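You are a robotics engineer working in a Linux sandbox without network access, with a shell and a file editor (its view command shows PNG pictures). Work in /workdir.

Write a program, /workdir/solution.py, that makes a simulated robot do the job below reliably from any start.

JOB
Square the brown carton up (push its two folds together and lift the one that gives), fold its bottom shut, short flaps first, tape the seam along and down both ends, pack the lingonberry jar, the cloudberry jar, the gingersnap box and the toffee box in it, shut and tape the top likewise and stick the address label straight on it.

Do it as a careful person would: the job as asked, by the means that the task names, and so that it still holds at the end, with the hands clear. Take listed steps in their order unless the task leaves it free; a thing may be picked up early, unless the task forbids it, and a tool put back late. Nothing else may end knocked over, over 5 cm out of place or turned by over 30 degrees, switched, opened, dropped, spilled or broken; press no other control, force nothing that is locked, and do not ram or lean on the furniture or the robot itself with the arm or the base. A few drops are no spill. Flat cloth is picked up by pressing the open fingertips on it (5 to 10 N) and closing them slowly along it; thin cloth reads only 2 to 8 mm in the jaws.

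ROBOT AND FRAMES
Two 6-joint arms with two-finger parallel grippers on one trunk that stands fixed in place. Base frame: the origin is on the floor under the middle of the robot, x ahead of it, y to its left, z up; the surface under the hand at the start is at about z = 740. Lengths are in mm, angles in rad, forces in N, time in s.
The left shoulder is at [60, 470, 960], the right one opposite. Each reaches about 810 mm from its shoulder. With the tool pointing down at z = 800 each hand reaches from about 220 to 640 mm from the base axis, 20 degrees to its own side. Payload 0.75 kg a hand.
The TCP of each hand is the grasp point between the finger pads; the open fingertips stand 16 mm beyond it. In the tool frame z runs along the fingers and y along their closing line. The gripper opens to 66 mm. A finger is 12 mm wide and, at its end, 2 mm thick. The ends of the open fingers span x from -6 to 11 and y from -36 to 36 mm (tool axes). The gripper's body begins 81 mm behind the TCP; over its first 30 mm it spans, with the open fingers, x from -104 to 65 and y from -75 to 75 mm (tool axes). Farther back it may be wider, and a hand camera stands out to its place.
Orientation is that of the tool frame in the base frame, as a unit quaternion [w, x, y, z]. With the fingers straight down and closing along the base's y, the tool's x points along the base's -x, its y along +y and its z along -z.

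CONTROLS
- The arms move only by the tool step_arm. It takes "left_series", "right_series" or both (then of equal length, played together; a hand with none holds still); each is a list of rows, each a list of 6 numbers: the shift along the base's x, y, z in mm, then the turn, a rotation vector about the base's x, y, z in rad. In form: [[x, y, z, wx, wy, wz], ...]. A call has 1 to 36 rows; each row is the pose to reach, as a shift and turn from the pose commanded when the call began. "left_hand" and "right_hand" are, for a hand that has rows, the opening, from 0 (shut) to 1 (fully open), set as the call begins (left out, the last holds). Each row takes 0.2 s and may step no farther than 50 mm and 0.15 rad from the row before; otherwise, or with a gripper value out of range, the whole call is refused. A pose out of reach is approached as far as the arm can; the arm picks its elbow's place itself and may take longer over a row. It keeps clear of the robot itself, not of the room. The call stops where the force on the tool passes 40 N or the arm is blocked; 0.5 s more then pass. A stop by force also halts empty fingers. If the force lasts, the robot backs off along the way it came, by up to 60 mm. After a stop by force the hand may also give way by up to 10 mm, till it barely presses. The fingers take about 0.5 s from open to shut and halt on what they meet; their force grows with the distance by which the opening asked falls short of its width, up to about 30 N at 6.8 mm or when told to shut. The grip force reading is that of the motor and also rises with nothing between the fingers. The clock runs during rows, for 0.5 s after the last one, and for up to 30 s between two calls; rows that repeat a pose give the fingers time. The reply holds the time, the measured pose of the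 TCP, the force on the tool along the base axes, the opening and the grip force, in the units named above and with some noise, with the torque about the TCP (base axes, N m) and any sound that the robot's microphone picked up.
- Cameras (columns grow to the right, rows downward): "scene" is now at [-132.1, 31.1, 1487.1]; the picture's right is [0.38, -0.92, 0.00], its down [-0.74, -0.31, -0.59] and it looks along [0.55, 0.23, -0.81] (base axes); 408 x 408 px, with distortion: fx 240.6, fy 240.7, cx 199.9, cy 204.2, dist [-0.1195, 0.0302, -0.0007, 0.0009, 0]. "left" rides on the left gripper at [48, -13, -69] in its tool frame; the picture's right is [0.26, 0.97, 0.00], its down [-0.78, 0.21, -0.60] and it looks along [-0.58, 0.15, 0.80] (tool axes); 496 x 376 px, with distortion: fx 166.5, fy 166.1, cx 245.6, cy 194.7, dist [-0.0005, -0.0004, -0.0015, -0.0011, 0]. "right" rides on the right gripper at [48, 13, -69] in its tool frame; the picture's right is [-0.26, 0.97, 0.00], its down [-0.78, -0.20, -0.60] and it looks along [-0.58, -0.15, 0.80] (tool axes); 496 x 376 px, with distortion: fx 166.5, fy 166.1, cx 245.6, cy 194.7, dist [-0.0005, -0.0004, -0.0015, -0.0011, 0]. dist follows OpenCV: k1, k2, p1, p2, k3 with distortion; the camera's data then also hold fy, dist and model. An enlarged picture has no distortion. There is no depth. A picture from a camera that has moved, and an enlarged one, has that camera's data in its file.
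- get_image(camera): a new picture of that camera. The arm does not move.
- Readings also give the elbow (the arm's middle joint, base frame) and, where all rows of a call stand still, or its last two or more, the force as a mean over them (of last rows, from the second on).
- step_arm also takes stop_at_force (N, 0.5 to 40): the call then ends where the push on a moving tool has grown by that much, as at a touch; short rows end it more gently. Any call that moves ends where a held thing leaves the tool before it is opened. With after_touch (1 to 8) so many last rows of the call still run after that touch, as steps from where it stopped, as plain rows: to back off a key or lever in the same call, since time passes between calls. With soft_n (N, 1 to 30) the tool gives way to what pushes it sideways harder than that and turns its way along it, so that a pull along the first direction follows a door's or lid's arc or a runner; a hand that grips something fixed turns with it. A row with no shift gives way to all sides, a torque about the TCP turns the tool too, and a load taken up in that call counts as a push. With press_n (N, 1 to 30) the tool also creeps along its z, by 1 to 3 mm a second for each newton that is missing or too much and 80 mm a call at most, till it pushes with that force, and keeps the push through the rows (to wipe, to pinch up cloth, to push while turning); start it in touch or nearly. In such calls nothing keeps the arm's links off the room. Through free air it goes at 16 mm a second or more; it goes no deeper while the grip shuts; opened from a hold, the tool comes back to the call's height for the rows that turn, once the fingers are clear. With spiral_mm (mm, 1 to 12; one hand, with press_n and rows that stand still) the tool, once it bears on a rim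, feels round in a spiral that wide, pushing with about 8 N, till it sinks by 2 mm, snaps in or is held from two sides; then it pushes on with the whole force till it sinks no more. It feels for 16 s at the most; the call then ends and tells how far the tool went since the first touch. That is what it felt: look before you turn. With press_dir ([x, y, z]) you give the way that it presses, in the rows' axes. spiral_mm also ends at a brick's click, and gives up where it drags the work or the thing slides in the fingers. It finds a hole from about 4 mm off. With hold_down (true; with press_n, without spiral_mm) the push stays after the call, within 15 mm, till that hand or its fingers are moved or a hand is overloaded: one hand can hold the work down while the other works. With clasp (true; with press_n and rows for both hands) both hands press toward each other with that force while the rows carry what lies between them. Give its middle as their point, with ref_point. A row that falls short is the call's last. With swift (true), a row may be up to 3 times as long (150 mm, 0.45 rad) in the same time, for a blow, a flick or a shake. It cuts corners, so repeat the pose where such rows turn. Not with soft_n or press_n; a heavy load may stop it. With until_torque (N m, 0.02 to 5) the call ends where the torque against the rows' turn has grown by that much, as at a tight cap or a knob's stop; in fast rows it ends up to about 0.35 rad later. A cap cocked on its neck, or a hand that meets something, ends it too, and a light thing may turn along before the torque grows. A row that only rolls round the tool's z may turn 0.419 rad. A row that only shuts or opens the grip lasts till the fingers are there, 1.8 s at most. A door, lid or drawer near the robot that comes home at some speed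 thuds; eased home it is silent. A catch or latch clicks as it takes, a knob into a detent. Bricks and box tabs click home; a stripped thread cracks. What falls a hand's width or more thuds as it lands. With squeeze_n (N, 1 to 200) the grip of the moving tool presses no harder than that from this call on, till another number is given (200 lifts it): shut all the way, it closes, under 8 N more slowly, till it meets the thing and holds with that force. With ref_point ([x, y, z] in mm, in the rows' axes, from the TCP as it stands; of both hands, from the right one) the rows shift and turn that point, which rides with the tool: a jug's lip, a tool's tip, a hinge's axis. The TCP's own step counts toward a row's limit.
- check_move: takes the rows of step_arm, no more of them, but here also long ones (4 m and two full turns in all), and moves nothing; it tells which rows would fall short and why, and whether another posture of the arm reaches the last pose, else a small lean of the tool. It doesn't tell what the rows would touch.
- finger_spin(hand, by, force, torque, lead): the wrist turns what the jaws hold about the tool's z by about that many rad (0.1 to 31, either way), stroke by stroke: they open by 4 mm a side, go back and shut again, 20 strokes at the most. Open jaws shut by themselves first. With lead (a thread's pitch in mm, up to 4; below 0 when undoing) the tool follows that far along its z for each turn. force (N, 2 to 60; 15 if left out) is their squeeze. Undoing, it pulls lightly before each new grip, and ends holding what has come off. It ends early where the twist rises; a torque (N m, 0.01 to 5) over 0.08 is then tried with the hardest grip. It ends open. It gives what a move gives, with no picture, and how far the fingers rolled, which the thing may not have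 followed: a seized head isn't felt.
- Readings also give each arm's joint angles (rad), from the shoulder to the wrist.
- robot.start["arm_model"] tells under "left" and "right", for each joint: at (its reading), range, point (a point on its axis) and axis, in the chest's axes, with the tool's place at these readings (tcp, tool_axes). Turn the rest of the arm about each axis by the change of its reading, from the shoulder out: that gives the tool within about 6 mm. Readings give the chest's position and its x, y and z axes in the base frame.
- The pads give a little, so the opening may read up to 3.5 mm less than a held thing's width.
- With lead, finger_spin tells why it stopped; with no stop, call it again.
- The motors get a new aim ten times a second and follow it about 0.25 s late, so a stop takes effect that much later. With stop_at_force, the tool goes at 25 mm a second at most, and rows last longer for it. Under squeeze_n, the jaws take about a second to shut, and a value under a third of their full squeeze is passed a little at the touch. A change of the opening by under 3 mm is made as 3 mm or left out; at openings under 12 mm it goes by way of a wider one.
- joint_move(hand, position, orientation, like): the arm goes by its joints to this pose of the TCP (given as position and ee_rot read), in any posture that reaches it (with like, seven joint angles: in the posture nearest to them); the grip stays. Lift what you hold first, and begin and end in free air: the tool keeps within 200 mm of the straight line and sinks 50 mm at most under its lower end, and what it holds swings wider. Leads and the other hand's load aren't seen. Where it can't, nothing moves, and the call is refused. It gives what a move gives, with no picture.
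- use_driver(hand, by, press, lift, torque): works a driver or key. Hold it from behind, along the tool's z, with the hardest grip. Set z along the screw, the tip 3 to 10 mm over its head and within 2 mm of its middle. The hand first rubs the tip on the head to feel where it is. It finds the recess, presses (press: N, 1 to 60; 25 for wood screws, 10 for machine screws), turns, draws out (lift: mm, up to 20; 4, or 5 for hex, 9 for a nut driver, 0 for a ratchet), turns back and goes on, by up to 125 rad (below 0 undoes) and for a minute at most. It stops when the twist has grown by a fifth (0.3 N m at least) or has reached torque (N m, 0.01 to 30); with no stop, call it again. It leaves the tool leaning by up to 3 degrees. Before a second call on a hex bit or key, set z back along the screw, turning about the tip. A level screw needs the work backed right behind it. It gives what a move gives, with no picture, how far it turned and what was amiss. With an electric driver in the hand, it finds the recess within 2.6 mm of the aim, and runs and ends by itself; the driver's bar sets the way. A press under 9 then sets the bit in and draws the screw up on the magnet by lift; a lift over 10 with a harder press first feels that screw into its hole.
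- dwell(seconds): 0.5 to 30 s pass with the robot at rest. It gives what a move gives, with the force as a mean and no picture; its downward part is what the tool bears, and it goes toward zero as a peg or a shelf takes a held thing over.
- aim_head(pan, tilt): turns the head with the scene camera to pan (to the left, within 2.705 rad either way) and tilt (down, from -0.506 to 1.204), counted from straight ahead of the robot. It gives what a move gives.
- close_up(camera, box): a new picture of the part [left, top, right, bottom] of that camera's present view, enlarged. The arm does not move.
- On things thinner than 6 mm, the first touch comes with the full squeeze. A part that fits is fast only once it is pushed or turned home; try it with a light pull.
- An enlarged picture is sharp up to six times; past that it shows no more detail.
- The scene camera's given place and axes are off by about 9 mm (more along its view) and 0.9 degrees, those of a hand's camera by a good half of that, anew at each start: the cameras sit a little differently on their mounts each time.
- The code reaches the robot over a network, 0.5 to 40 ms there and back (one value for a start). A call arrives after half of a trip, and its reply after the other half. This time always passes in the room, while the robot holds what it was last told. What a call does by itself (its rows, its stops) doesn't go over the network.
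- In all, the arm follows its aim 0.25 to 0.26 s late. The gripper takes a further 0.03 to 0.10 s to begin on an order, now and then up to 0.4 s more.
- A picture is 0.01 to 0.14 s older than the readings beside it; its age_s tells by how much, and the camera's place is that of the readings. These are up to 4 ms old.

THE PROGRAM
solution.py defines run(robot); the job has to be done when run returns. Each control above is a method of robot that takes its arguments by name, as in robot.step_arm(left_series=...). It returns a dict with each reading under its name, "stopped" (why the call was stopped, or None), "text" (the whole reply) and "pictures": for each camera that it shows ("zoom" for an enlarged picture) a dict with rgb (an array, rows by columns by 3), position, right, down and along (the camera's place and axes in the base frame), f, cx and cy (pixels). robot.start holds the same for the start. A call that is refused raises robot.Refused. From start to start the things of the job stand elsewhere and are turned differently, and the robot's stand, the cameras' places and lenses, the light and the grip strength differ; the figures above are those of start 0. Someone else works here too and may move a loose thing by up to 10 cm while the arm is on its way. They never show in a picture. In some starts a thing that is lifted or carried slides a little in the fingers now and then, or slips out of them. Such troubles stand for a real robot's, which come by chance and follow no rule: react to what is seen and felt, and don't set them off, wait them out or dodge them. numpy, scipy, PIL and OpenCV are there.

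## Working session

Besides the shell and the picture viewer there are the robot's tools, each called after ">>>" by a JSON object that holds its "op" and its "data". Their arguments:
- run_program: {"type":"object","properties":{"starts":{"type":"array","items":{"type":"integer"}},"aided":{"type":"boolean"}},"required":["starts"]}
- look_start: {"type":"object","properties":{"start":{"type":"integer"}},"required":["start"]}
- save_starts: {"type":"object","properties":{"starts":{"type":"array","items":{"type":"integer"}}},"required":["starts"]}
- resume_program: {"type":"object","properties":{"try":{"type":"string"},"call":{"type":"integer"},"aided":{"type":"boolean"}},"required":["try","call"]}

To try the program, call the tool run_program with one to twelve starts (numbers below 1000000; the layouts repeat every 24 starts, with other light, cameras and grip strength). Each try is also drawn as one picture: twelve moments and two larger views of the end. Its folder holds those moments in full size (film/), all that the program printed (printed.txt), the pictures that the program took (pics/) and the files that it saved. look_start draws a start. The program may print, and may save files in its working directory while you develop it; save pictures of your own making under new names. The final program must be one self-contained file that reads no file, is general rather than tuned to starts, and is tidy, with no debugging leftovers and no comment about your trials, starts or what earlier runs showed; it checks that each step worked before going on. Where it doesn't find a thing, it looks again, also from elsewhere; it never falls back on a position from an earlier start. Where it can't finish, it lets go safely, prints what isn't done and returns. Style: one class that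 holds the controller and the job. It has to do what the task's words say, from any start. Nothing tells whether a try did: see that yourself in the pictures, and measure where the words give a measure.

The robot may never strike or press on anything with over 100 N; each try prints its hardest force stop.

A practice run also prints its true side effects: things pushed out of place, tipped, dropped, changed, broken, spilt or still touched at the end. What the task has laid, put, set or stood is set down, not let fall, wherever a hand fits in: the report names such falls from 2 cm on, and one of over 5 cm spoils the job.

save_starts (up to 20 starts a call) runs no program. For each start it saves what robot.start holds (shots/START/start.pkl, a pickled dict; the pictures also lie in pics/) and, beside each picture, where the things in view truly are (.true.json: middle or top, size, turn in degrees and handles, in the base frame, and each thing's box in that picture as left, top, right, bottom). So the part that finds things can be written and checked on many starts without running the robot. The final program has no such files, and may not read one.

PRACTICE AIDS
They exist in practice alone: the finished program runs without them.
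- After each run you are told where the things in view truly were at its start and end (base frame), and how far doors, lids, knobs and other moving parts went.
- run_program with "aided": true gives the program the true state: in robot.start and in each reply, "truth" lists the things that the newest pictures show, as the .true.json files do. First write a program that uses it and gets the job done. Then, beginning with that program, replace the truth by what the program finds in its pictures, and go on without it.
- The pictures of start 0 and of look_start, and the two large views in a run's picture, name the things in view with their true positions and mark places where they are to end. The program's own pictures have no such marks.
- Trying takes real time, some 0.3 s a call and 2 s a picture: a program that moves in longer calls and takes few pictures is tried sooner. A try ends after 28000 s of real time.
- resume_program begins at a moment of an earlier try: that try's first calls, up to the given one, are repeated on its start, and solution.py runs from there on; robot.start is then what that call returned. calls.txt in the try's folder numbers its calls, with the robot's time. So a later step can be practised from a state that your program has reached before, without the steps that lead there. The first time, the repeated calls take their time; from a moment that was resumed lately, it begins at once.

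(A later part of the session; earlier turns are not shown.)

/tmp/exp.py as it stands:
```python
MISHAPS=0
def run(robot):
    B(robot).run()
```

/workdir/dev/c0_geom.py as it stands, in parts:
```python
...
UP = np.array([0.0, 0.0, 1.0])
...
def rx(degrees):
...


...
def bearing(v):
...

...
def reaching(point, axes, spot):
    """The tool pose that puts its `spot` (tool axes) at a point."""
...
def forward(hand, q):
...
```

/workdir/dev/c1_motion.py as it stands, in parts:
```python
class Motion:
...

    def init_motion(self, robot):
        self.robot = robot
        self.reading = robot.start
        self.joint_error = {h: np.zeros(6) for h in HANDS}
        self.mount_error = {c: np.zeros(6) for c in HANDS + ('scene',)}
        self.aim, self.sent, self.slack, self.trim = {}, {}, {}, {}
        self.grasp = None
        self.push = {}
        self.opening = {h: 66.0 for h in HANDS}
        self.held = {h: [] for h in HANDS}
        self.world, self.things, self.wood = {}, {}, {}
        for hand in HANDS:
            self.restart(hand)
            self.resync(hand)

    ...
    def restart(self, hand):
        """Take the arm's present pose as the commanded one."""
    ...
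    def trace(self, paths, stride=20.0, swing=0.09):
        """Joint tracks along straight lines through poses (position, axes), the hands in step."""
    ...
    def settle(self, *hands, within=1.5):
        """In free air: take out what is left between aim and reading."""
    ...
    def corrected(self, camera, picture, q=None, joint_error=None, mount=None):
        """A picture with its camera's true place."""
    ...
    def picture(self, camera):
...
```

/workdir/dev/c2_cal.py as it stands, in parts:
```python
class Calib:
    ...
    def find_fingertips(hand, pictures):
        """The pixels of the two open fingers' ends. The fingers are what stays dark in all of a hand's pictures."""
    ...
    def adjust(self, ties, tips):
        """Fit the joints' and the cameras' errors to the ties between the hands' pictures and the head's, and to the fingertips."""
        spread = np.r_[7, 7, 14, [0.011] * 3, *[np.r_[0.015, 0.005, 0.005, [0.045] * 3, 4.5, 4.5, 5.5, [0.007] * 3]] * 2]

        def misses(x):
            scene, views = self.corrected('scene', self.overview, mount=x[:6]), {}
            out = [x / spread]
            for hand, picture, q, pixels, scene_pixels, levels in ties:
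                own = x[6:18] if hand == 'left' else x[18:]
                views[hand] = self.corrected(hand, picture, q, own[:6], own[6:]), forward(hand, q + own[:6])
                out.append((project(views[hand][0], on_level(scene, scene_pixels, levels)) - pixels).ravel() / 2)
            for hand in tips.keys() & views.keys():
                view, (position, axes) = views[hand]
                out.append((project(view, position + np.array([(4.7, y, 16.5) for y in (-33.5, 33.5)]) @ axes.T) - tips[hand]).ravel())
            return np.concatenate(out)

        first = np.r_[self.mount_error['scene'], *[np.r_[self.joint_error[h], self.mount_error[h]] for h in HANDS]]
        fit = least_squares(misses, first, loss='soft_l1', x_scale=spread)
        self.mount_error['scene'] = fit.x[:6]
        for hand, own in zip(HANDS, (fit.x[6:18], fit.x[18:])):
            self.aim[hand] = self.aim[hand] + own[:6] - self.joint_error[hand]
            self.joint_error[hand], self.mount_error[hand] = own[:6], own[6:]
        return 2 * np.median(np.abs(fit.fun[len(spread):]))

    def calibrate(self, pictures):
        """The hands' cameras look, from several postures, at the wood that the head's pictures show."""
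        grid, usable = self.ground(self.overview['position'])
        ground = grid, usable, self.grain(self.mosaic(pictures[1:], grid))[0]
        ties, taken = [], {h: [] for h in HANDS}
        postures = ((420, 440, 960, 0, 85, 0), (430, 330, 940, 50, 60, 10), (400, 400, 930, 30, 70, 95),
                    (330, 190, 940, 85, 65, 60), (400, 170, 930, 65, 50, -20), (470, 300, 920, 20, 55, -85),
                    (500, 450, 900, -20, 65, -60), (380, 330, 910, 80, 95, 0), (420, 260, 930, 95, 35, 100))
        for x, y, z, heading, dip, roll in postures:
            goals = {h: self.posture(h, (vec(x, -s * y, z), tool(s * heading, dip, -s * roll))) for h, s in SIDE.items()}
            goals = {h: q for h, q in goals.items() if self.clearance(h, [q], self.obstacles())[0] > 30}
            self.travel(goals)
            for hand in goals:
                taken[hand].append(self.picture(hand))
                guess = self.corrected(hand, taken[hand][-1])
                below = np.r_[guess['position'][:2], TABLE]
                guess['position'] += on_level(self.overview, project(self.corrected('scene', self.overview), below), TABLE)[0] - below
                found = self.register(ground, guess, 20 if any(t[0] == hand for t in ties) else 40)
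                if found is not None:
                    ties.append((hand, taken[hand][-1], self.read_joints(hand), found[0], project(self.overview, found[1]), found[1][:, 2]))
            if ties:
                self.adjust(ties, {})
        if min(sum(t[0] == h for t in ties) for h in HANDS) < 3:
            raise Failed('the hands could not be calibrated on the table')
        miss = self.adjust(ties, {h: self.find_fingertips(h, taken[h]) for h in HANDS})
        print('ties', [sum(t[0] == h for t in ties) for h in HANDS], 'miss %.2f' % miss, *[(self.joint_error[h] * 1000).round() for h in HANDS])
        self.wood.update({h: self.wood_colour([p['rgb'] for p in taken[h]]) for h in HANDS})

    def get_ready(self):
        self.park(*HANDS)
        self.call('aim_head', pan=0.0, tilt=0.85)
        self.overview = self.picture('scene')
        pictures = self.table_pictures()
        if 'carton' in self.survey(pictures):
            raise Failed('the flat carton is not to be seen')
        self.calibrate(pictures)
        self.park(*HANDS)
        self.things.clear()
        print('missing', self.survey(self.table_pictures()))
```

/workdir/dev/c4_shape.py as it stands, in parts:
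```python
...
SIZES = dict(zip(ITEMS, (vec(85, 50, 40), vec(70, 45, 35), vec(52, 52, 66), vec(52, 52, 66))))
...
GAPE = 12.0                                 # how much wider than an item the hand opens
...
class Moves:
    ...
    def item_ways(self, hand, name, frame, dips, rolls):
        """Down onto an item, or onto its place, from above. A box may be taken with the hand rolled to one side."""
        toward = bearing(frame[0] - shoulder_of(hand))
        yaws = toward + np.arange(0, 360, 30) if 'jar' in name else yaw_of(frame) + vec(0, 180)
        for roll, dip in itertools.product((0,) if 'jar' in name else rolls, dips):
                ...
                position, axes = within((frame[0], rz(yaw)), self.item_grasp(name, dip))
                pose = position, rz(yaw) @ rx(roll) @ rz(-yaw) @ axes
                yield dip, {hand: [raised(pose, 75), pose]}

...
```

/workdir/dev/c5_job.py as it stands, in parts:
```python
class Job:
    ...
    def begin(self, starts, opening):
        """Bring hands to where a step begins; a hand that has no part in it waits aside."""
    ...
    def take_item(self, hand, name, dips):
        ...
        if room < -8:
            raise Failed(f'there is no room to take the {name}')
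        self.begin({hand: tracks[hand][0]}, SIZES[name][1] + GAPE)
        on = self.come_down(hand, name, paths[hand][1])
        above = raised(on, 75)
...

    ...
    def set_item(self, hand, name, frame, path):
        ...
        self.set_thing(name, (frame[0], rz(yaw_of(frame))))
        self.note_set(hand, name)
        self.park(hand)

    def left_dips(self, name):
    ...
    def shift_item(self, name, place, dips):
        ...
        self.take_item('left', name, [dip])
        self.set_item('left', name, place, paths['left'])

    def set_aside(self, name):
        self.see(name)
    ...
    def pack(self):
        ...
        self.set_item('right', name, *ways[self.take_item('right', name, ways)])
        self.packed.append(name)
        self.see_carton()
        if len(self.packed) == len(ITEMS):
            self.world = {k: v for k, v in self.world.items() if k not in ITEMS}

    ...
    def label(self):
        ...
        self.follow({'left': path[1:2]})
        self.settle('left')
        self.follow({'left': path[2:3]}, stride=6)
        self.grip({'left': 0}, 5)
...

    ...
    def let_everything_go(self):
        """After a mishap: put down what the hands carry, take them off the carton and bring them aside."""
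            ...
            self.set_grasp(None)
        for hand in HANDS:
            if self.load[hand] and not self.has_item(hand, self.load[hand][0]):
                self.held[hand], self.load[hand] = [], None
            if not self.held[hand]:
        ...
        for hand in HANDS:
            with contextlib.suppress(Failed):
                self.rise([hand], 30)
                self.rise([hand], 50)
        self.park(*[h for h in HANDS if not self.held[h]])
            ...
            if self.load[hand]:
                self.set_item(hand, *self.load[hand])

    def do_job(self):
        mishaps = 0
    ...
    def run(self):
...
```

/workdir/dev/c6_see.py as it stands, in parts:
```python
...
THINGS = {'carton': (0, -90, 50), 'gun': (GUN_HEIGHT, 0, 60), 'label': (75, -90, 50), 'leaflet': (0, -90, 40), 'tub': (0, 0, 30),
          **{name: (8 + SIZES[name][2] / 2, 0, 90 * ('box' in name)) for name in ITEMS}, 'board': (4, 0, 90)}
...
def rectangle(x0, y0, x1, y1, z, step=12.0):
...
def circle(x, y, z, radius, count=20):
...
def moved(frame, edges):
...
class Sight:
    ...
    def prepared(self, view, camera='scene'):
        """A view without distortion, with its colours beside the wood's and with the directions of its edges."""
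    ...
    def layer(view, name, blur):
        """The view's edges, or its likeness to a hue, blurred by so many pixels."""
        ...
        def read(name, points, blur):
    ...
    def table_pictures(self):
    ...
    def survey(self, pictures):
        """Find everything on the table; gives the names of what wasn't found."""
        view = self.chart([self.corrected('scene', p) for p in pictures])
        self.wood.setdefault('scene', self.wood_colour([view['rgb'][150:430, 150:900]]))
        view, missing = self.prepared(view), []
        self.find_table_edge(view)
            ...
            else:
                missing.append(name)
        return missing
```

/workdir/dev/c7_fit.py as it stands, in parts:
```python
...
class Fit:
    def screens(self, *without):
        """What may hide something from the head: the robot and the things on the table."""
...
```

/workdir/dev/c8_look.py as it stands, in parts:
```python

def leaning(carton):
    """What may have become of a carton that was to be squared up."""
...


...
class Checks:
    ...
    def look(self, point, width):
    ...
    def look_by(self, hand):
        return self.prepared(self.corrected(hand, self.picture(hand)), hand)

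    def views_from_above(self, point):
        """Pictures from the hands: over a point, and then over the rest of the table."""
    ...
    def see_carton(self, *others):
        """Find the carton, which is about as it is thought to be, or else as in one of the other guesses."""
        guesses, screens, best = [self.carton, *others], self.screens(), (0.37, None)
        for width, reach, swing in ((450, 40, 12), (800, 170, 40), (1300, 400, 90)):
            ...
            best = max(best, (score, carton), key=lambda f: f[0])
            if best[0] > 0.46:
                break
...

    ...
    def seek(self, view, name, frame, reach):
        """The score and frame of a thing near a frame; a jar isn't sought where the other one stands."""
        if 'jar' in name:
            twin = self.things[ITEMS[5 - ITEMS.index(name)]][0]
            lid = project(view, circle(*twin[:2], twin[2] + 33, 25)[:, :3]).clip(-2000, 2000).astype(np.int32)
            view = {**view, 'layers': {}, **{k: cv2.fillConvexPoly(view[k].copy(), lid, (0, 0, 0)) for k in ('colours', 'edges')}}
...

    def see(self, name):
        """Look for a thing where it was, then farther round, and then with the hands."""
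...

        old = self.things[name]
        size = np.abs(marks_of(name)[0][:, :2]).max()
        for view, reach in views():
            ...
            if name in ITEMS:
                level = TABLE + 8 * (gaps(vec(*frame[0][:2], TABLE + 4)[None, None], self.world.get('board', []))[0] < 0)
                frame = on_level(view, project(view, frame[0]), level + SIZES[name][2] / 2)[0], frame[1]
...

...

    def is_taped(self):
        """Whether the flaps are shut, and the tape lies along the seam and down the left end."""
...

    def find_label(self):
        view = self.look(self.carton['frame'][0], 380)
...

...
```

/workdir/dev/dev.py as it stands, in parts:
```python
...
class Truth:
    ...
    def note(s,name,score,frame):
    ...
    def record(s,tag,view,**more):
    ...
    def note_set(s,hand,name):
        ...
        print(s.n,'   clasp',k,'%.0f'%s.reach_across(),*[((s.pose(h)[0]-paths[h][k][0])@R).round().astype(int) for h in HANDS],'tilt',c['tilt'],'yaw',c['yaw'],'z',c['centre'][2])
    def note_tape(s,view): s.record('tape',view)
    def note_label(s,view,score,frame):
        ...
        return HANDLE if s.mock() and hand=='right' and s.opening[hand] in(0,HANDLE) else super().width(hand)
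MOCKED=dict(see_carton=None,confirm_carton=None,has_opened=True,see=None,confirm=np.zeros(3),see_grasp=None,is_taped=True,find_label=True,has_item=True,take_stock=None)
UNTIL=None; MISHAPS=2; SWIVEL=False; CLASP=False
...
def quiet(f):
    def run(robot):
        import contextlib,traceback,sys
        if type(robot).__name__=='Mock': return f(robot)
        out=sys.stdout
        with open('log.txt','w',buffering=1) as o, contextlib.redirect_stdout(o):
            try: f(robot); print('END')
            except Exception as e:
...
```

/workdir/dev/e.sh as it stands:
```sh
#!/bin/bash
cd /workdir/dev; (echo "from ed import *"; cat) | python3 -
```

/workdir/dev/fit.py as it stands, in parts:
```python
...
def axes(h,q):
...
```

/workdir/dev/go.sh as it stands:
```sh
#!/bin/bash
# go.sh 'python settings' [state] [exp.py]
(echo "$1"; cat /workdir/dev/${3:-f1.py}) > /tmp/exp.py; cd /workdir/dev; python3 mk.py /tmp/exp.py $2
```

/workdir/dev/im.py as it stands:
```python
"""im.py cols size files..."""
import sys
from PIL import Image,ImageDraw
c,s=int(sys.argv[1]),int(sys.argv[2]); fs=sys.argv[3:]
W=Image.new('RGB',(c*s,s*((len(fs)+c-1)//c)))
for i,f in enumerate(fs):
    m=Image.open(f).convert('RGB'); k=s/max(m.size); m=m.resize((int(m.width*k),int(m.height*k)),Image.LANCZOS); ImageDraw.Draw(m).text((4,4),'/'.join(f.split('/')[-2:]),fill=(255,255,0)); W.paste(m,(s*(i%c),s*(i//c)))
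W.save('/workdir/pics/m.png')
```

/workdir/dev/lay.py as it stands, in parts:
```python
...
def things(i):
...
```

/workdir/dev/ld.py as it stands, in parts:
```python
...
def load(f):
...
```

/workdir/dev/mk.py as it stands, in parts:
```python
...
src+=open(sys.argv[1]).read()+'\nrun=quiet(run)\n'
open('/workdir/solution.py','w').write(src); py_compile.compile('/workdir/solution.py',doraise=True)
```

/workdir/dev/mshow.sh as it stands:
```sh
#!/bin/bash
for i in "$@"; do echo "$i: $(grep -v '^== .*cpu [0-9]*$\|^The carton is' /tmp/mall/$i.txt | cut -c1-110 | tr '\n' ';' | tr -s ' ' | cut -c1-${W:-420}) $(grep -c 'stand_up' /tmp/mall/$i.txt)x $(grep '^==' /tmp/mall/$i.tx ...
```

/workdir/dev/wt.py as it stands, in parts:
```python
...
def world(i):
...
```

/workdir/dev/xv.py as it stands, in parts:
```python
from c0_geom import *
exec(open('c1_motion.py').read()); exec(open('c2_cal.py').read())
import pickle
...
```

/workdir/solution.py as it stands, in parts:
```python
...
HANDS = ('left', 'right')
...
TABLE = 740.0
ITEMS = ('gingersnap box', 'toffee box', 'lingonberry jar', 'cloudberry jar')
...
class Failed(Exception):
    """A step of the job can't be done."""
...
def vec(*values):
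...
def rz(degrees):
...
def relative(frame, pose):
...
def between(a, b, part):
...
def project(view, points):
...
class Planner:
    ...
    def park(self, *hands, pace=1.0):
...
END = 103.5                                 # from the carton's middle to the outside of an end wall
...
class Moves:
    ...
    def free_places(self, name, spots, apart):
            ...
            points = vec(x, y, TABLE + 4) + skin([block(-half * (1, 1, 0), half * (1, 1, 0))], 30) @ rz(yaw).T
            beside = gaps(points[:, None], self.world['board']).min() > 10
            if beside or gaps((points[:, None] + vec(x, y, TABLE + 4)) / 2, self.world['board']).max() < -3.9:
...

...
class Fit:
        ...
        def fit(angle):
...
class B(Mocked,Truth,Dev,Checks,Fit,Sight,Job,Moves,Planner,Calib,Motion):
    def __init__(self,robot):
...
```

```bash
cd /workdir/dev; ./e.sh <<'EOF'
between('c8_look.py', "    def is_taped(self):", "    def find_label", '''    def shows_tape(self, view, strip):
        """Whether the points of a strip, in the carton's floor frame, are yellower than the card on its two sides."""
        def hue(y):
            pixels = project(view, self.carton['floor'][0] + (np.array(strip) + vec(0, y, 0)) @ self.carton['floor'][1].T)
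            return cv2.remap(view['colours'], pixels[None].astype(np.float32), None, cv2.INTER_LINEAR)[0, :, 2]

        gains = np.max([hue(-6), hue(6)], axis=0) - np.median([hue(-52), hue(52)])
        self.note_tape(view, gains)
        return gains.min() > 0.17

    def is_taped(self):
        """Whether the flaps are shut, and the tape lies along the seam and down both ends."""
        top, view = self.carton['top'], self.look(self.carton['frame'][0], 380)
        left, right = ([(x, 0, top - z) for z in (12, 21, 30)] for x in (-END, END))
        if min(self.carton['upper']) < 75 or not (self.shows_tape(view, [(x, 0, top) for x in range(-90, 91, 20)]) and self.shows_tape(view, left)):
            return False
        taped = self.shows_tape(next(self.views_from_above(self.carton['floor'][0] + 225 * self.carton['floor'][1][:, 0])), right)
        self.park(*HANDS)
        return taped

    def is_packed(self, name, view):
        """Whether an item that was let go in the carton shows there, or else nowhere outside it."""
        score = self.seek(view, name, self.things[name], 30)[0]
        self.note_packed(name, score)
        if score < 0.35:
            with contextlib.suppress(Failed):
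                self.see(name)
        return (np.abs(relative(self.carton['floor'], self.things[name])[0][:2]) < (100, 70)).all()

    def feeder_is_bare(self):
        label = self.things['label']
        white = self.layer(view := self.look(label[0], 300), 'white', 2)
        pixels = project(view, moved(label, rectangle(-25, -15, 25, 45, 0))[:, :3])
        return cv2.remap(white, pixels[None].astype(np.float32), None, cv2.INTER_LINEAR).mean() < 0.3

''')
sub('c8_look.py', '''        white = self.layer(view := self.look(label[0], 300), 'white', 2)
        pixels = project(view, moved(label, rectangle(-25, -15, 25, 45, 0))[:, :3])
        return cv2.remap(white, pixels[None].astype(np.float32), None, cv2.INTER_LINEAR).mean() < 0.3
''', '''        view = self.look(label[0], 300)
        white = sample(view, self.layer(view, 'white', 2), moved(label, rectangle(-34, -25, 34, 53, 0))).mean()
        self.note_feeder(view, white)
        return white < 0.45
''')
sub('c8_look.py', '''            pixels = project(view, self.carton['floor'][0] + (np.array(strip) + vec(0, y, 0)) @ self.carton['floor'][1].T)
            return cv2.remap(view['colours'], pixels[None].astype(np.float32), None, cv2.INTER_LINEAR)[0, :, 2]
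''', '''            return sample(view, view['colours'], self.carton['floor'][0] + (np.array(strip) + vec(0, y, 0)) @ self.carton['floor'][1].T)[:, 2]
''')
sub('c8_look.py', '''def leaning(carton):''', '''def sample(view, image, points):
    """What an image that belongs to a view holds at these points."""
    return cv2.remap(image, project(view, points[:, :3])[None].astype(np.float32), None, cv2.INTER_LINEAR)[0]


def leaning(carton):''')
sub('c8_look.py', '''        if 'jar' in name:
            twin = self.things[ITEMS[5 - ITEMS.index(name)]][0]
            lid = project(view, circle(*twin[:2], twin[2] + 33, 25)[:, :3])''', '''        twin = self.things.get(ITEMS[5 - ITEMS.index(name)]) if 'jar' in name else None
        if twin:
            lid = project(view, moved(twin, circle(0, 0, 33, 25))[:, :3])''')
sub('c8_look.py', '''        old = self.things[name]
        size =''', '''        old = self.things.get(name) or (vec(450, 0, TABLE + THINGS[name][0]), rz(THINGS[name][1]))
        size =''')
sub('c8_look.py', '''        return self.prepared(self.corrected(hand, self.picture(hand)), hand)''', '''        return self.prepared(self.corrected(hand, self.picture(hand)), hand if hand in self.wood else 'scene')''')
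between('c2_cal.py', "        if 'carton' in self.survey(pictures):", "        self.calibrate(pictures)", '''        self.survey(pictures)
        if 'carton' not in self.things:
            self.see('carton')
''')
sub('c2_cal.py', "        print('missing', self.survey(self.table_pictures()))", '''        self.survey(self.table_pictures())
        for name in ('carton', 'gun', 'label', *ITEMS):
            if name not in self.things:
                self.see(name)''')
between('c2_cal.py', "        miss = self.adjust(ties, {h:", "        self.wood.update(", '''        self.adjust(ties, {h: self.find_fingertips(h, taken[h]) for h in HANDS})
''')
sub('c2_cal.py', '''        return 2 * np.median(np.abs(fit.fun[len(spread):]))
''', '')
sub('c6_see.py', '''"""Find everything on the table; gives the names of what wasn't found."""''', '''"""Find everything on the table."""''')
sub('c6_see.py', "        view, missing = self.prepared(view), []", "        view = self.prepared(view)")
sub('c6_see.py', '''            else:
                missing.append(name)
        return missing
''', '')
sub('c1_motion.py', "self.world, self.things, self.wood = {}, {}, {}", "self.world, self.things, self.wood = {'board': []}, {}, {}")
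sub('c8_look.py', "self.world.get('board', [])", "self.world['board']")
sub('c5_job.py', '''        self.note_set(hand, name)
        self.park(hand)
''', '''        self.note_set(hand, name)
''')
sub('c5_job.py', '''        self.set_item('left', name, place, paths['left'])
''', '''        self.set_item('left', name, place, paths['left'])
        self.park('left')
''')
sub('c5_job.py', '''        self.packed.append(name)
        self.see_carton()
''', '''        view = self.look_by('right')
        self.park('right')
        if self.is_packed(name, view):
            self.packed.append(name)
        self.see_carton()
''')
sub('c5_job.py', '''                self.set_item(hand, *self.load[hand])
''', '''                self.set_item(hand, *self.load[hand])
        self.park(*HANDS)
''')
sub('c5_job.py', '''        self.settle('left')
        for angles in''', '''        if not self.feeder_is_bare():
            raise Failed('the label has stayed on the feeder')
        self.settle('left')
        for angles in''')
sub('c5_job.py', '''        with contextlib.suppress(Failed):
            self.park(*HANDS)
        print(''', '''            with contextlib.suppress(Failed):
                self.let_everything_go()
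        print(''')
sub('dev.py', '''    def note_tape(s,view): s.record('tape',view)''', '''    def note_tape(s,view,g):
        s.record('tape',view)
        if g.min()<0.3: print(s.n,'  tape',(g*100).round())
    def note_packed(s,name,score):
        if score<0.5: print(s.n,'  packed',name[:6],'%.2f'%score)
    def note_feeder(s,view,w): s.record('feeder',view); print(s.n,'  feeder %.2f'%w)''')
sub('dev.py', "is_taped=True,", "is_taped=True,is_packed=True,feeder_is_bare=True,look_by=None,")
EOF
cat > final.py <<'EOF'
#!/usr/bin/env python3
"""final.py [out]: merges the mixins into the one self-contained program"""
import sys,glob,re,py_compile
HEAD='''"""Square a carton up, tape its bottom, pack it, tape its top and label it, with a two-armed robot.

The program calibrates the arms and the cameras on the table's wood, and then, over and over, looks at the carton,
takes the step that it needs next and checks what came of it. Lengths are in mm. Joint angles and rotation vectors
are in rad, all other angles in degrees. A pose or frame is a pair (position, axes), and a box is (middle, axes, half size).
"""
'''
order=['c0','c1','c3','c4','c6','c7','c2','c8','c5']
top,body=[],[]
for k in order:
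    src=open(glob.glob(f'/workdir/dev/{k}_*.py')[0]).read()
    src=re.sub(r'class Failed\(Exception\):\n.*\n\n\n','',src)
    src=re.sub(r'^ +self\.note(_\w+)?\(.*\n','',src,flags=re.M)
    parts=re.split(r'^class \w+:\n',src,flags=re.M)
    if parts[0].strip(): top.append(parts[0].strip('\n'))
    if len(parts)>1: body.append(parts[1].strip('\n'))
consts,methods=[],[]
for b in body:
    m=re.search(r'^    (def |# ---|@static)',b,re.M)
    if m.start(): consts.append(b[:m.start()].strip('\n'))
    methods.append(b[m.start():])
text='\n\n'.join(methods)
m=re.search(r'    def init_job\(self\):\n((?:        .*\n)+)\n',text)
text=text.replace(m[0],'').replace('    def init_motion(self, robot):\n','    def __init__(self, robot):\n').replace('        for hand in HANDS:\n            self.restart(hand)\n',m[1]+'        for hand in HANDS:\n            self.restart(hand)\n',1)
out=HEAD+'\n\n\n'.join(top)+'\n\n\nclass CartonPacker:\n    """The controller and the job. A step that goes wrong raises RuntimeError."""\n\n'+'\n'.join(consts)+'\n\n'+text+'\n\n\ndef run(robot):\n    CartonPacker(robot).run()\n'
out=re.sub(r'\n{4,}','\n\n\n',out.replace('Failed','RuntimeError'))
name=sys.argv[1] if len(sys.argv)>1 else '/workdir/solution.py'
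open(name,'w').write(out); py_compile.compile(name,doraise=True); print(out.count('\n'),'lines')
EOF
python3 final.py /tmp/fin.py; python3 -m pyflakes /tmp/fin.py 2>&1 | head; ./mshow.sh 0 3 7 11 13 15 16 17
```

```text
2509 lines
python3.13: No module named pyflakes
0: == 1 drag 0s cpu 56 plan 55; pick square the carton up 5 {'left': (25, 62, 0), 'right': (25, 62, 0)}; pick take the tape gun 8 (12, 12); pick put the tape gun back 8 (12, 12); pick clasp the carton 7 {'left': (0, 56), 'right': (70, 33)}; pick take the tape gun 8 (12, 12); pick put the tape gun back 8 (12, 12); mock ok, 970 s; 4x cpu 70
3:  0x 
7: == 1 drag 0s cpu 18 plan 18; pick drag the carton 8 {'left': (-40, 45, 25), 'right': (160, 70, 0)}; pick square the carton up 8 {'left': (0, 66, 38), 'right': (0, 62, 38)}; pick clasp the carton 6 {'left': (-25, 40), 'right': (0, 48)};Not done: pack the gingersnap box, pack the toffee box, pack the lingonberry jar, pack the cloudberry jar, shu; mock ok, 591 s; 4x cpu 44
11: Traceback (most recent call last):; File "/tmp/snap.py", line 1908, in do_job; step(); ~~~~^^; File "/tmp/snap.py", line 1795, in pack; self.take_item('left', name, [dip]); ~~~~~~~~~~~~~~^^^^^^^^^^^^^^^^^^^^^; File "/tmp/snap.py", line 1755, in take_item; raise Failed(f'there is no room to take the {name}');<run_path>.Failed: there is no room to take the gingersnap box;;During handling of the above exception, another 2x cpu 141
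13: == 1 drag 0s cpu 19 plan 18; pick square the carton up 4 {'left': (-25, 62, 20), 'right': (-25, 62, 38)}; pick carry the carton 8 1; pick fold a long flap 7 ('left', 1, 0, 50); pick bend the long flaps out 3 {'left': (1, 12, 50), 'right': (-1, 25, 50)};Not done: pack the gingersnap box, pack the toffee box, pack the lingonberry jar, pack the cloudberry jar, shu; mock ok, 581 s; 5x cpu 52
15: == 1 drag 0s cpu 20 plan 20; pick carry the carton 8 1; mock ok, 930 s; 3x cpu 37
16: == 1 drag 0s cpu 90 plan 90; pick drag the carton -6 {'left': (-40, 45, 50), 'right': (160, 70, 50)}; pick square the carton up -3 {'left': (-25, 66, 0), 'right': (-25, 55, 0)}; pick clasp the carton 5 {'left': (0, 48), 'right': (25, 48)}; pick fold a long flap 7 ('left', 1, 0, 50); pick take the tape gun 6 (0, 0); pick put the tape gun back 6 (0, 0); pick bend the long flaps out 3 {'left': (1, 12, 50), 'right': (-1, 4x cpu 122
17: Traceback (most recent call last):; File "/tmp/snap.py", line 1908, in do_job; step(); ~~~~^^; File "/tmp/snap.py", line 1793, in pack; raise Failed(f'there is no room to pass the {name} on');<run_path>.Failed: there is no room to pass the gingersnap box on;;During handling of the above exception, another exception occurred:;;Traceback (most recent call last):; File "/tmp/snap.py", line 2561, in run; if type(robot)._ 2x cpu 30
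```

```bash
cd /workdir/dev; sed -n '/^== 315/,$p' ../runs/108_start129/log.txt | cut -c1-150 | head -24; python3 hs.py 129 320 324 | cut -c1-200; ls ../runs/108_start129/s3[12]*
```

```text
== 315 pack 609s cpu 56
316    see15 ginger 0.76 [372.  76.] [ 0. -0.  0.] 0 tilt 0
318    confirm ginger 0.50 [374.  77.] [2. 1. 0.] 0 tilt 0
320    confirm ginger 0.53 [374.  77.] [2. 1. 0.] 0 tilt 0
Mishap: the hand has come down on the gingersnap box.
  >> 324 right hand out of reach, approached as far as the arm can: row 1 (row 1: the arm can't take that pose from this posture; short by 0.0 mm and 
330 629s carton 450 0.54 [ 363. -142.] -52 lean 91 [-67.   1. -57.  -0.] | err [1. 3.] 0 tilt 90 lean 92 [-66.  -1. -58.   0.]
331    see15 gun 0.79 [ 365. -508.] [0. 2. 0.] 0 tilt 0
332    see15 label 0.74 [481. 126.] [ 0. -0.  0.] 0 tilt 0
333    see15 ginger 0.75 [378.  85.] [-0. -1.  0.] 0 tilt 0
334    see15 toffee 0.79 [377. 186.] [-1. -1.  0.] 0 tilt 0
335    see15 cloudb 0.80 [291. 190.] [ 0. -2.  0.]  tilt 0
336    see15 lingon 0.83 [295. 317.] [-0. -2.  0.]  tilt 0
== 336 pack 629s cpu 58
337    see15 ginger 0.74 [378.  85.] [-0. -1.  0.] 0 tilt 0
339    confirm ginger 0.51 [380.  86.] [2. 0. 0.] 0 tilt 0
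342    confirm ginger 0.53 [380.  87.] [2. 1. 0.] 1 tilt 0
Mishap: the hand has come down on the gingersnap box.
  >> 346 right hand out of reach, approached as far as the arm can: row 1 (row 1: the arm can't take that pose from this posture; short by 0.0 mm and 
352 653s carton 450 0.55 [ 363. -142.] -52 lean 91 [-67.   1. -57.  -0.] | err [1. 3.] 0 tilt 90 lean 92 [-66.  -1. -58.   0.]
353    see15 gun 0.80 [ 365. -508.] [0. 2. 0.] 0 tilt 0
354    see15 label 0.74 [481. 126.] [-0. -0.  0.] 0 tilt 0
355    see15 ginger 0.74 [383.  96.] [-0. -0.  0.] 0 tilt 0
356    see15 toffee 0.80 [377. 186.] [-1. -1.  0.] 0 tilt 0
321 r [-171.  150.   75.] lag [  4.  -8. -34.] F [ 5. -9. 24.] w62  
323 l [-556.  350.  349.] lag [-7.  3.  1.] F [ 0.  2. -4.] w66  
324 r [-170.  152.   77.] lag [  4. -10. -36.] F [  5. -12.   0.] w66  
../runs/108_start129/s314_set.png
../runs/108_start129/s316_thing.png
../runs/108_start129/s318_thing.png
../runs/108_start129/s320_thing.png
../runs/108_start129/s322_mishap.png
```

```bash
cd /workdir/dev; python3 im.py 3 420 ../runs/108_start129/s316_thing.png ../runs/108_start129/s320_thing.png ../runs/108_start129/s322_mishap.png; python3 - <<'EOF'
import pickle,numpy as np
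from c0_geom import *
np.set_printoptions(precision=2,suppress=True,linewidth=160)
for t in pickle.load(open('/workdir/runs/108_start129/trace.pkl','rb')):
    if 317<=t['n']<=324: r=t['right']; p,R=forward('right',r['aim']); print(t['n'],p,forward('right',r['q'])[0],np.degrees(r['aim']).round(),'z',R[:,2],'y',R[:,1])
d=pickle.load(open('/workdir/runs/108_start129/d316_thing.pkl','rb')); print(d['things']['gingersnap box'][0],bearing(d['things']['gingersnap box'][1][:,0]))
EOF
```

```text
317 [372.4   75.71 856.  ] [373.95  76.91 858.56] [ 64.  51.  50. -13.  61. -21.] z [ 0.31  0.19 -0.93] y [-0.95  0.05 -0.31]
319 [374.36  77.3  817.  ] [374.    76.64 817.91] [ 64.  55.  51. -14.  56. -20.] z [ 0.31  0.19 -0.93] y [-0.95  0.05 -0.31]
321 [374.26  76.88 781.  ] [378.31  84.96 814.54] [ 64.  58.  52. -14.  52. -18.] z [ 0.31  0.19 -0.93] y [-0.95  0.05 -0.31]
323 [374.26  76.88 781.  ] [378.66  85.63 814.84] [ 64.  58.  52. -14.  52. -18.] z [ 0.31  0.19 -0.93] y [-0.95  0.05 -0.31]
324 [374.26  76.88 781.  ] [379.85  85.62 817.04] [ 64.  58.  52. -14.  52. -18.] z [ 0.31  0.19 -0.93] y [-0.95  0.05 -0.31]
[372.35  75.75 768.  ] 87.19300000000001
```

View /workdir/pics/m.png

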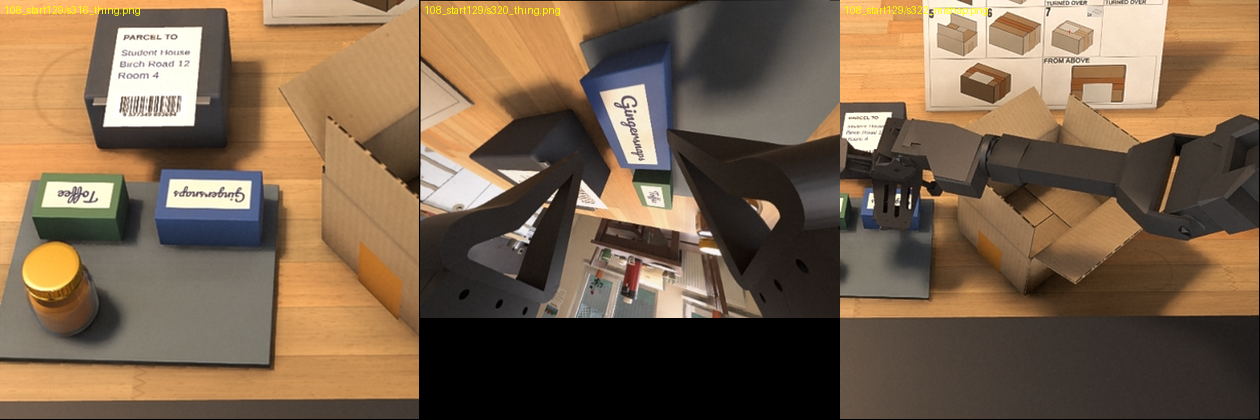

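```bash
cd /workdir/dev; ./e.sh <<'EOF'
sub('c4_shape.py', '''                pose = position, rz(yaw) @ rx(roll) @ rz(-yaw) @ axes
''', '''                pose = reaching(position + 11 * axes[:, 2], rz(yaw) @ rx(roll) @ rz(-yaw) @ axes, 11 * UP)
''')
sub('c5_job.py', '''        self.begin({hand: tracks[hand][0]}, SIZES[name][1] + GAPE)
''', '''        rolled = abs(paths[hand][1][1][2, 1])
        self.begin({hand: tracks[hand][0]}, min(66, SIZES[name][1] + GAPE + 25 * rolled))
''')
EOF
grep -n "def reaching" -A4 c0_geom.py; python3 - <<'EOF'
import glob,re,collections
good,bad=[],[]
for f in sorted(glob.glob('/workdir/runs/*/log.txt')):
    if int(f.split('/')[3][:3])<95: continue
    for l in open(f):
        m=re.search(r'carton (\d+) (0\.\d\d) .*lean (-?\d+) .*err \[\s*(\S+)\s+(\S+)\s*\] (\S+) tilt (\d+) lean (\d+)',l)
        if m:
            e=max(abs(float(m[4])),abs(float(m[5])),abs(float(m[6])),abs(int(m[3])-int(m[8]))/2)
            (good if e<7 else bad).append((float(m[2]),f.split('/')[3][:3],int(m[7]),int(m[8])))
print(len(good),sorted(good)[:14]); print(len(bad),sorted(bad)[-12:])
EOF
./mshow.sh 3 7 11 13 15 16 17 | cut -c1-300
```

```text
95:def reaching(point, axes, spot):
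96-    """The tool pose that puts its `spot` (tool axes) at a point."""
97-    return point - axes @ np.asarray(spot, float), axes
98-
99-
137 [(0.49, '098', 0, 2), (0.49, '108', 90, 93), (0.5, '098', 90, 87), (0.51, '098', 88, 80), (0.51, '108', 90, 93), (0.52, '098', 90, 87), (0.52, '098', 90, 87), (0.52, '108', 90, 92), (0.54, '098', 0, 2), (0.54, '098', 90, 87), (0.54, '098', 90, 87), (0.54, '108', 90, 92), (0.54, '108', 90, 92), (0.54, '108', 90, 93)]
30 [(0.42, '108', 88, 88), (0.42, '108', 88, 88), (0.42, '108', 88, 88), (0.42, '108', 88, 88), (0.44, '098', 88, 80), (0.45, '108', 90, 74), (0.46, '098', 0, 70), (0.48, '098', 0, 73), (0.48, '108', 0, 60), (0.48, '108', 90, 81), (0.48, '108', 90, 87), (0.6, '108', 180, 87)]
3:  0x 
7: == 1 drag 0s cpu 18 plan 18; pick drag the carton 8 {'left': (-40, 45, 25), 'right': (160, 70, 0)}; pick square the carton up 8 {'left': (0, 66, 38), 'right': (0, 62, 38)}; pick clasp the carton 6 {'left': (-25, 40), 'right': (0, 48)};Not done: pack the gingersnap box, pack the toffee box, pack t
11: Traceback (most recent call last):; File "/tmp/snap.py", line 1908, in do_job; step(); ~~~~^^; File "/tmp/snap.py", line 1795, in pack; self.take_item('left', name, [dip]); ~~~~~~~~~~~~~~^^^^^^^^^^^^^^^^^^^^^; File "/tmp/snap.py", line 1755, in take_item; raise Failed(f'there is no room to take 
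13: == 1 drag 0s cpu 19 plan 18; pick square the carton up 4 {'left': (-25, 62, 20), 'right': (-25, 62, 38)}; pick carry the carton 8 1; pick fold a long flap 7 ('left', 1, 0, 50); pick bend the long flaps out 3 {'left': (1, 12, 50), 'right': (-1, 25, 50)};Not done: pack the gingersnap box, pack the
15: == 1 drag 0s cpu 20 plan 20; pick carry the carton 8 1; mock ok, 930 s; 3x cpu 37
16: == 1 drag 0s cpu 90 plan 90; pick drag the carton -6 {'left': (-40, 45, 50), 'right': (160, 70, 50)}; pick square the carton up -3 {'left': (-25, 66, 0), 'right': (-25, 55, 0)}; pick clasp the carton 5 {'left': (0, 48), 'right': (25, 48)}; pick fold a long flap 7 ('left', 1, 0, 50); pick take th
17: Traceback (most recent call last):; File "/tmp/snap.py", line 1908, in do_job; step(); ~~~~^^; File "/tmp/snap.py", line 1793, in pack; raise Failed(f'there is no room to pass the {name} on');<run_path>.Failed: there is no room to pass the gingersnap box on;;During handling of the above exceptio
```

```bash
cd /workdir/dev; ./e.sh <<'EOF'
sub('c8_look.py', "self.screens(), (0.37, None)", "self.screens(), (0.43, None)")
sub('c8_look.py', "if best[0] > 0.46:", "if best[0] > 0.48:")
EOF
ps aux | grep mock.py | head -3; cat /tmp/mall/3.txt | head; cat wt.py | head -30 | cut -c1-200
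```

```text
agent    19193  0.0  0.0   4320  2600 ?        S    09:31   0:00 grep mock.py
"""truth worlds for offline planning"""
import runpy,sys,json,pickle,glob,subprocess
import numpy as np
src=''.join(open(f).read() for f in sorted(glob.glob('/workdir/dev/c[0-9]*.py')))
import re
exec(compile(src,'src','exec'))
np.set_printoptions(precision=1, suppress=True, linewidth=170)
Off=type('Off',tuple(globals()[c] for c in re.findall(r'^class (\w+):',src,re.M)[::-1]),{})
LEAF={0:(175,116,318,117),1:(241,96,385,83),2:(185,92,325,71),3:(218,71,362,50),4:(215,94,357,80),5:(216,85,357,86),6:(218,64,358,80),7:(234,104,378,84),8:(233,55,372,90),9:(215,87,357,89),10:(210,107
def truth(i):
    th={}
    for c in('scene','left','right'):
        for t in json.load(open(f'/workdir/shots/{i}/pics/000_{c}.true.json'))['things']: th[t['name'].replace('brown carton ','').replace('brown ','')]=t
    f=glob.glob(f'/workdir/runs/*_start{96+i}/survey.pkl')
    if f: th.update(pickle.load(open(f[0],'rb'))['truth'])
    return th
def world(i):
    T=truth(i); b=Off(); b.world={}; b.things={}; b.wood={}; b.grasp=None; b.opening=dict.fromkeys(HANDS,66.); b.held={h:[] for h in HANDS}; b.T=T
    fr=lambda t:(vec(*t['centre']),rz(t['yaw']))
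    b.set_thing('board',fr(T['preserve board']))
    for k in ITEMS: b.set_thing(k,fr(T[k]))
    l=T['address label']; b.set_thing('label',fr(l))
    c=T.get('carton') or {'centre':[T['inside top']['centre'][0]+45,T['inside top']['centre'][1],742],'yaw':T['inside top']['yaw']}; b.c0=c
    g=T.get('blue tape gun') or {'centre':[c['centre'][0]+25,c['centre'][1]-365,769],'yaw':5}; b.gun=fr(g); b.set_thing('gun',b.gun)
    if i in LEAF:
        u=LEAF[i]; p,q=vec(900-3*u[1],700-3*u[0],TABLE),vec(900-3*u[3],700-3*u[2],TABLE)
    else: p,q=vec(c['centre'][0]+235,c['centre'][1]+170,TABLE),vec(c['centre'][0]+235,c['centre'][1]-250,TABLE)
    b.world['leaflet']=placed(((p+q)/2,rz(bearing(q-p))@rx(-15)),[block((-215,0,0),(215,20,280))])
    return b
def diag(b,paths,touch=None,openings={},held={},without=()):
```

```bash
cd /workdir/dev; ./go.sh 'MISHAPS=4'; echo ok
```

```text
ok
```

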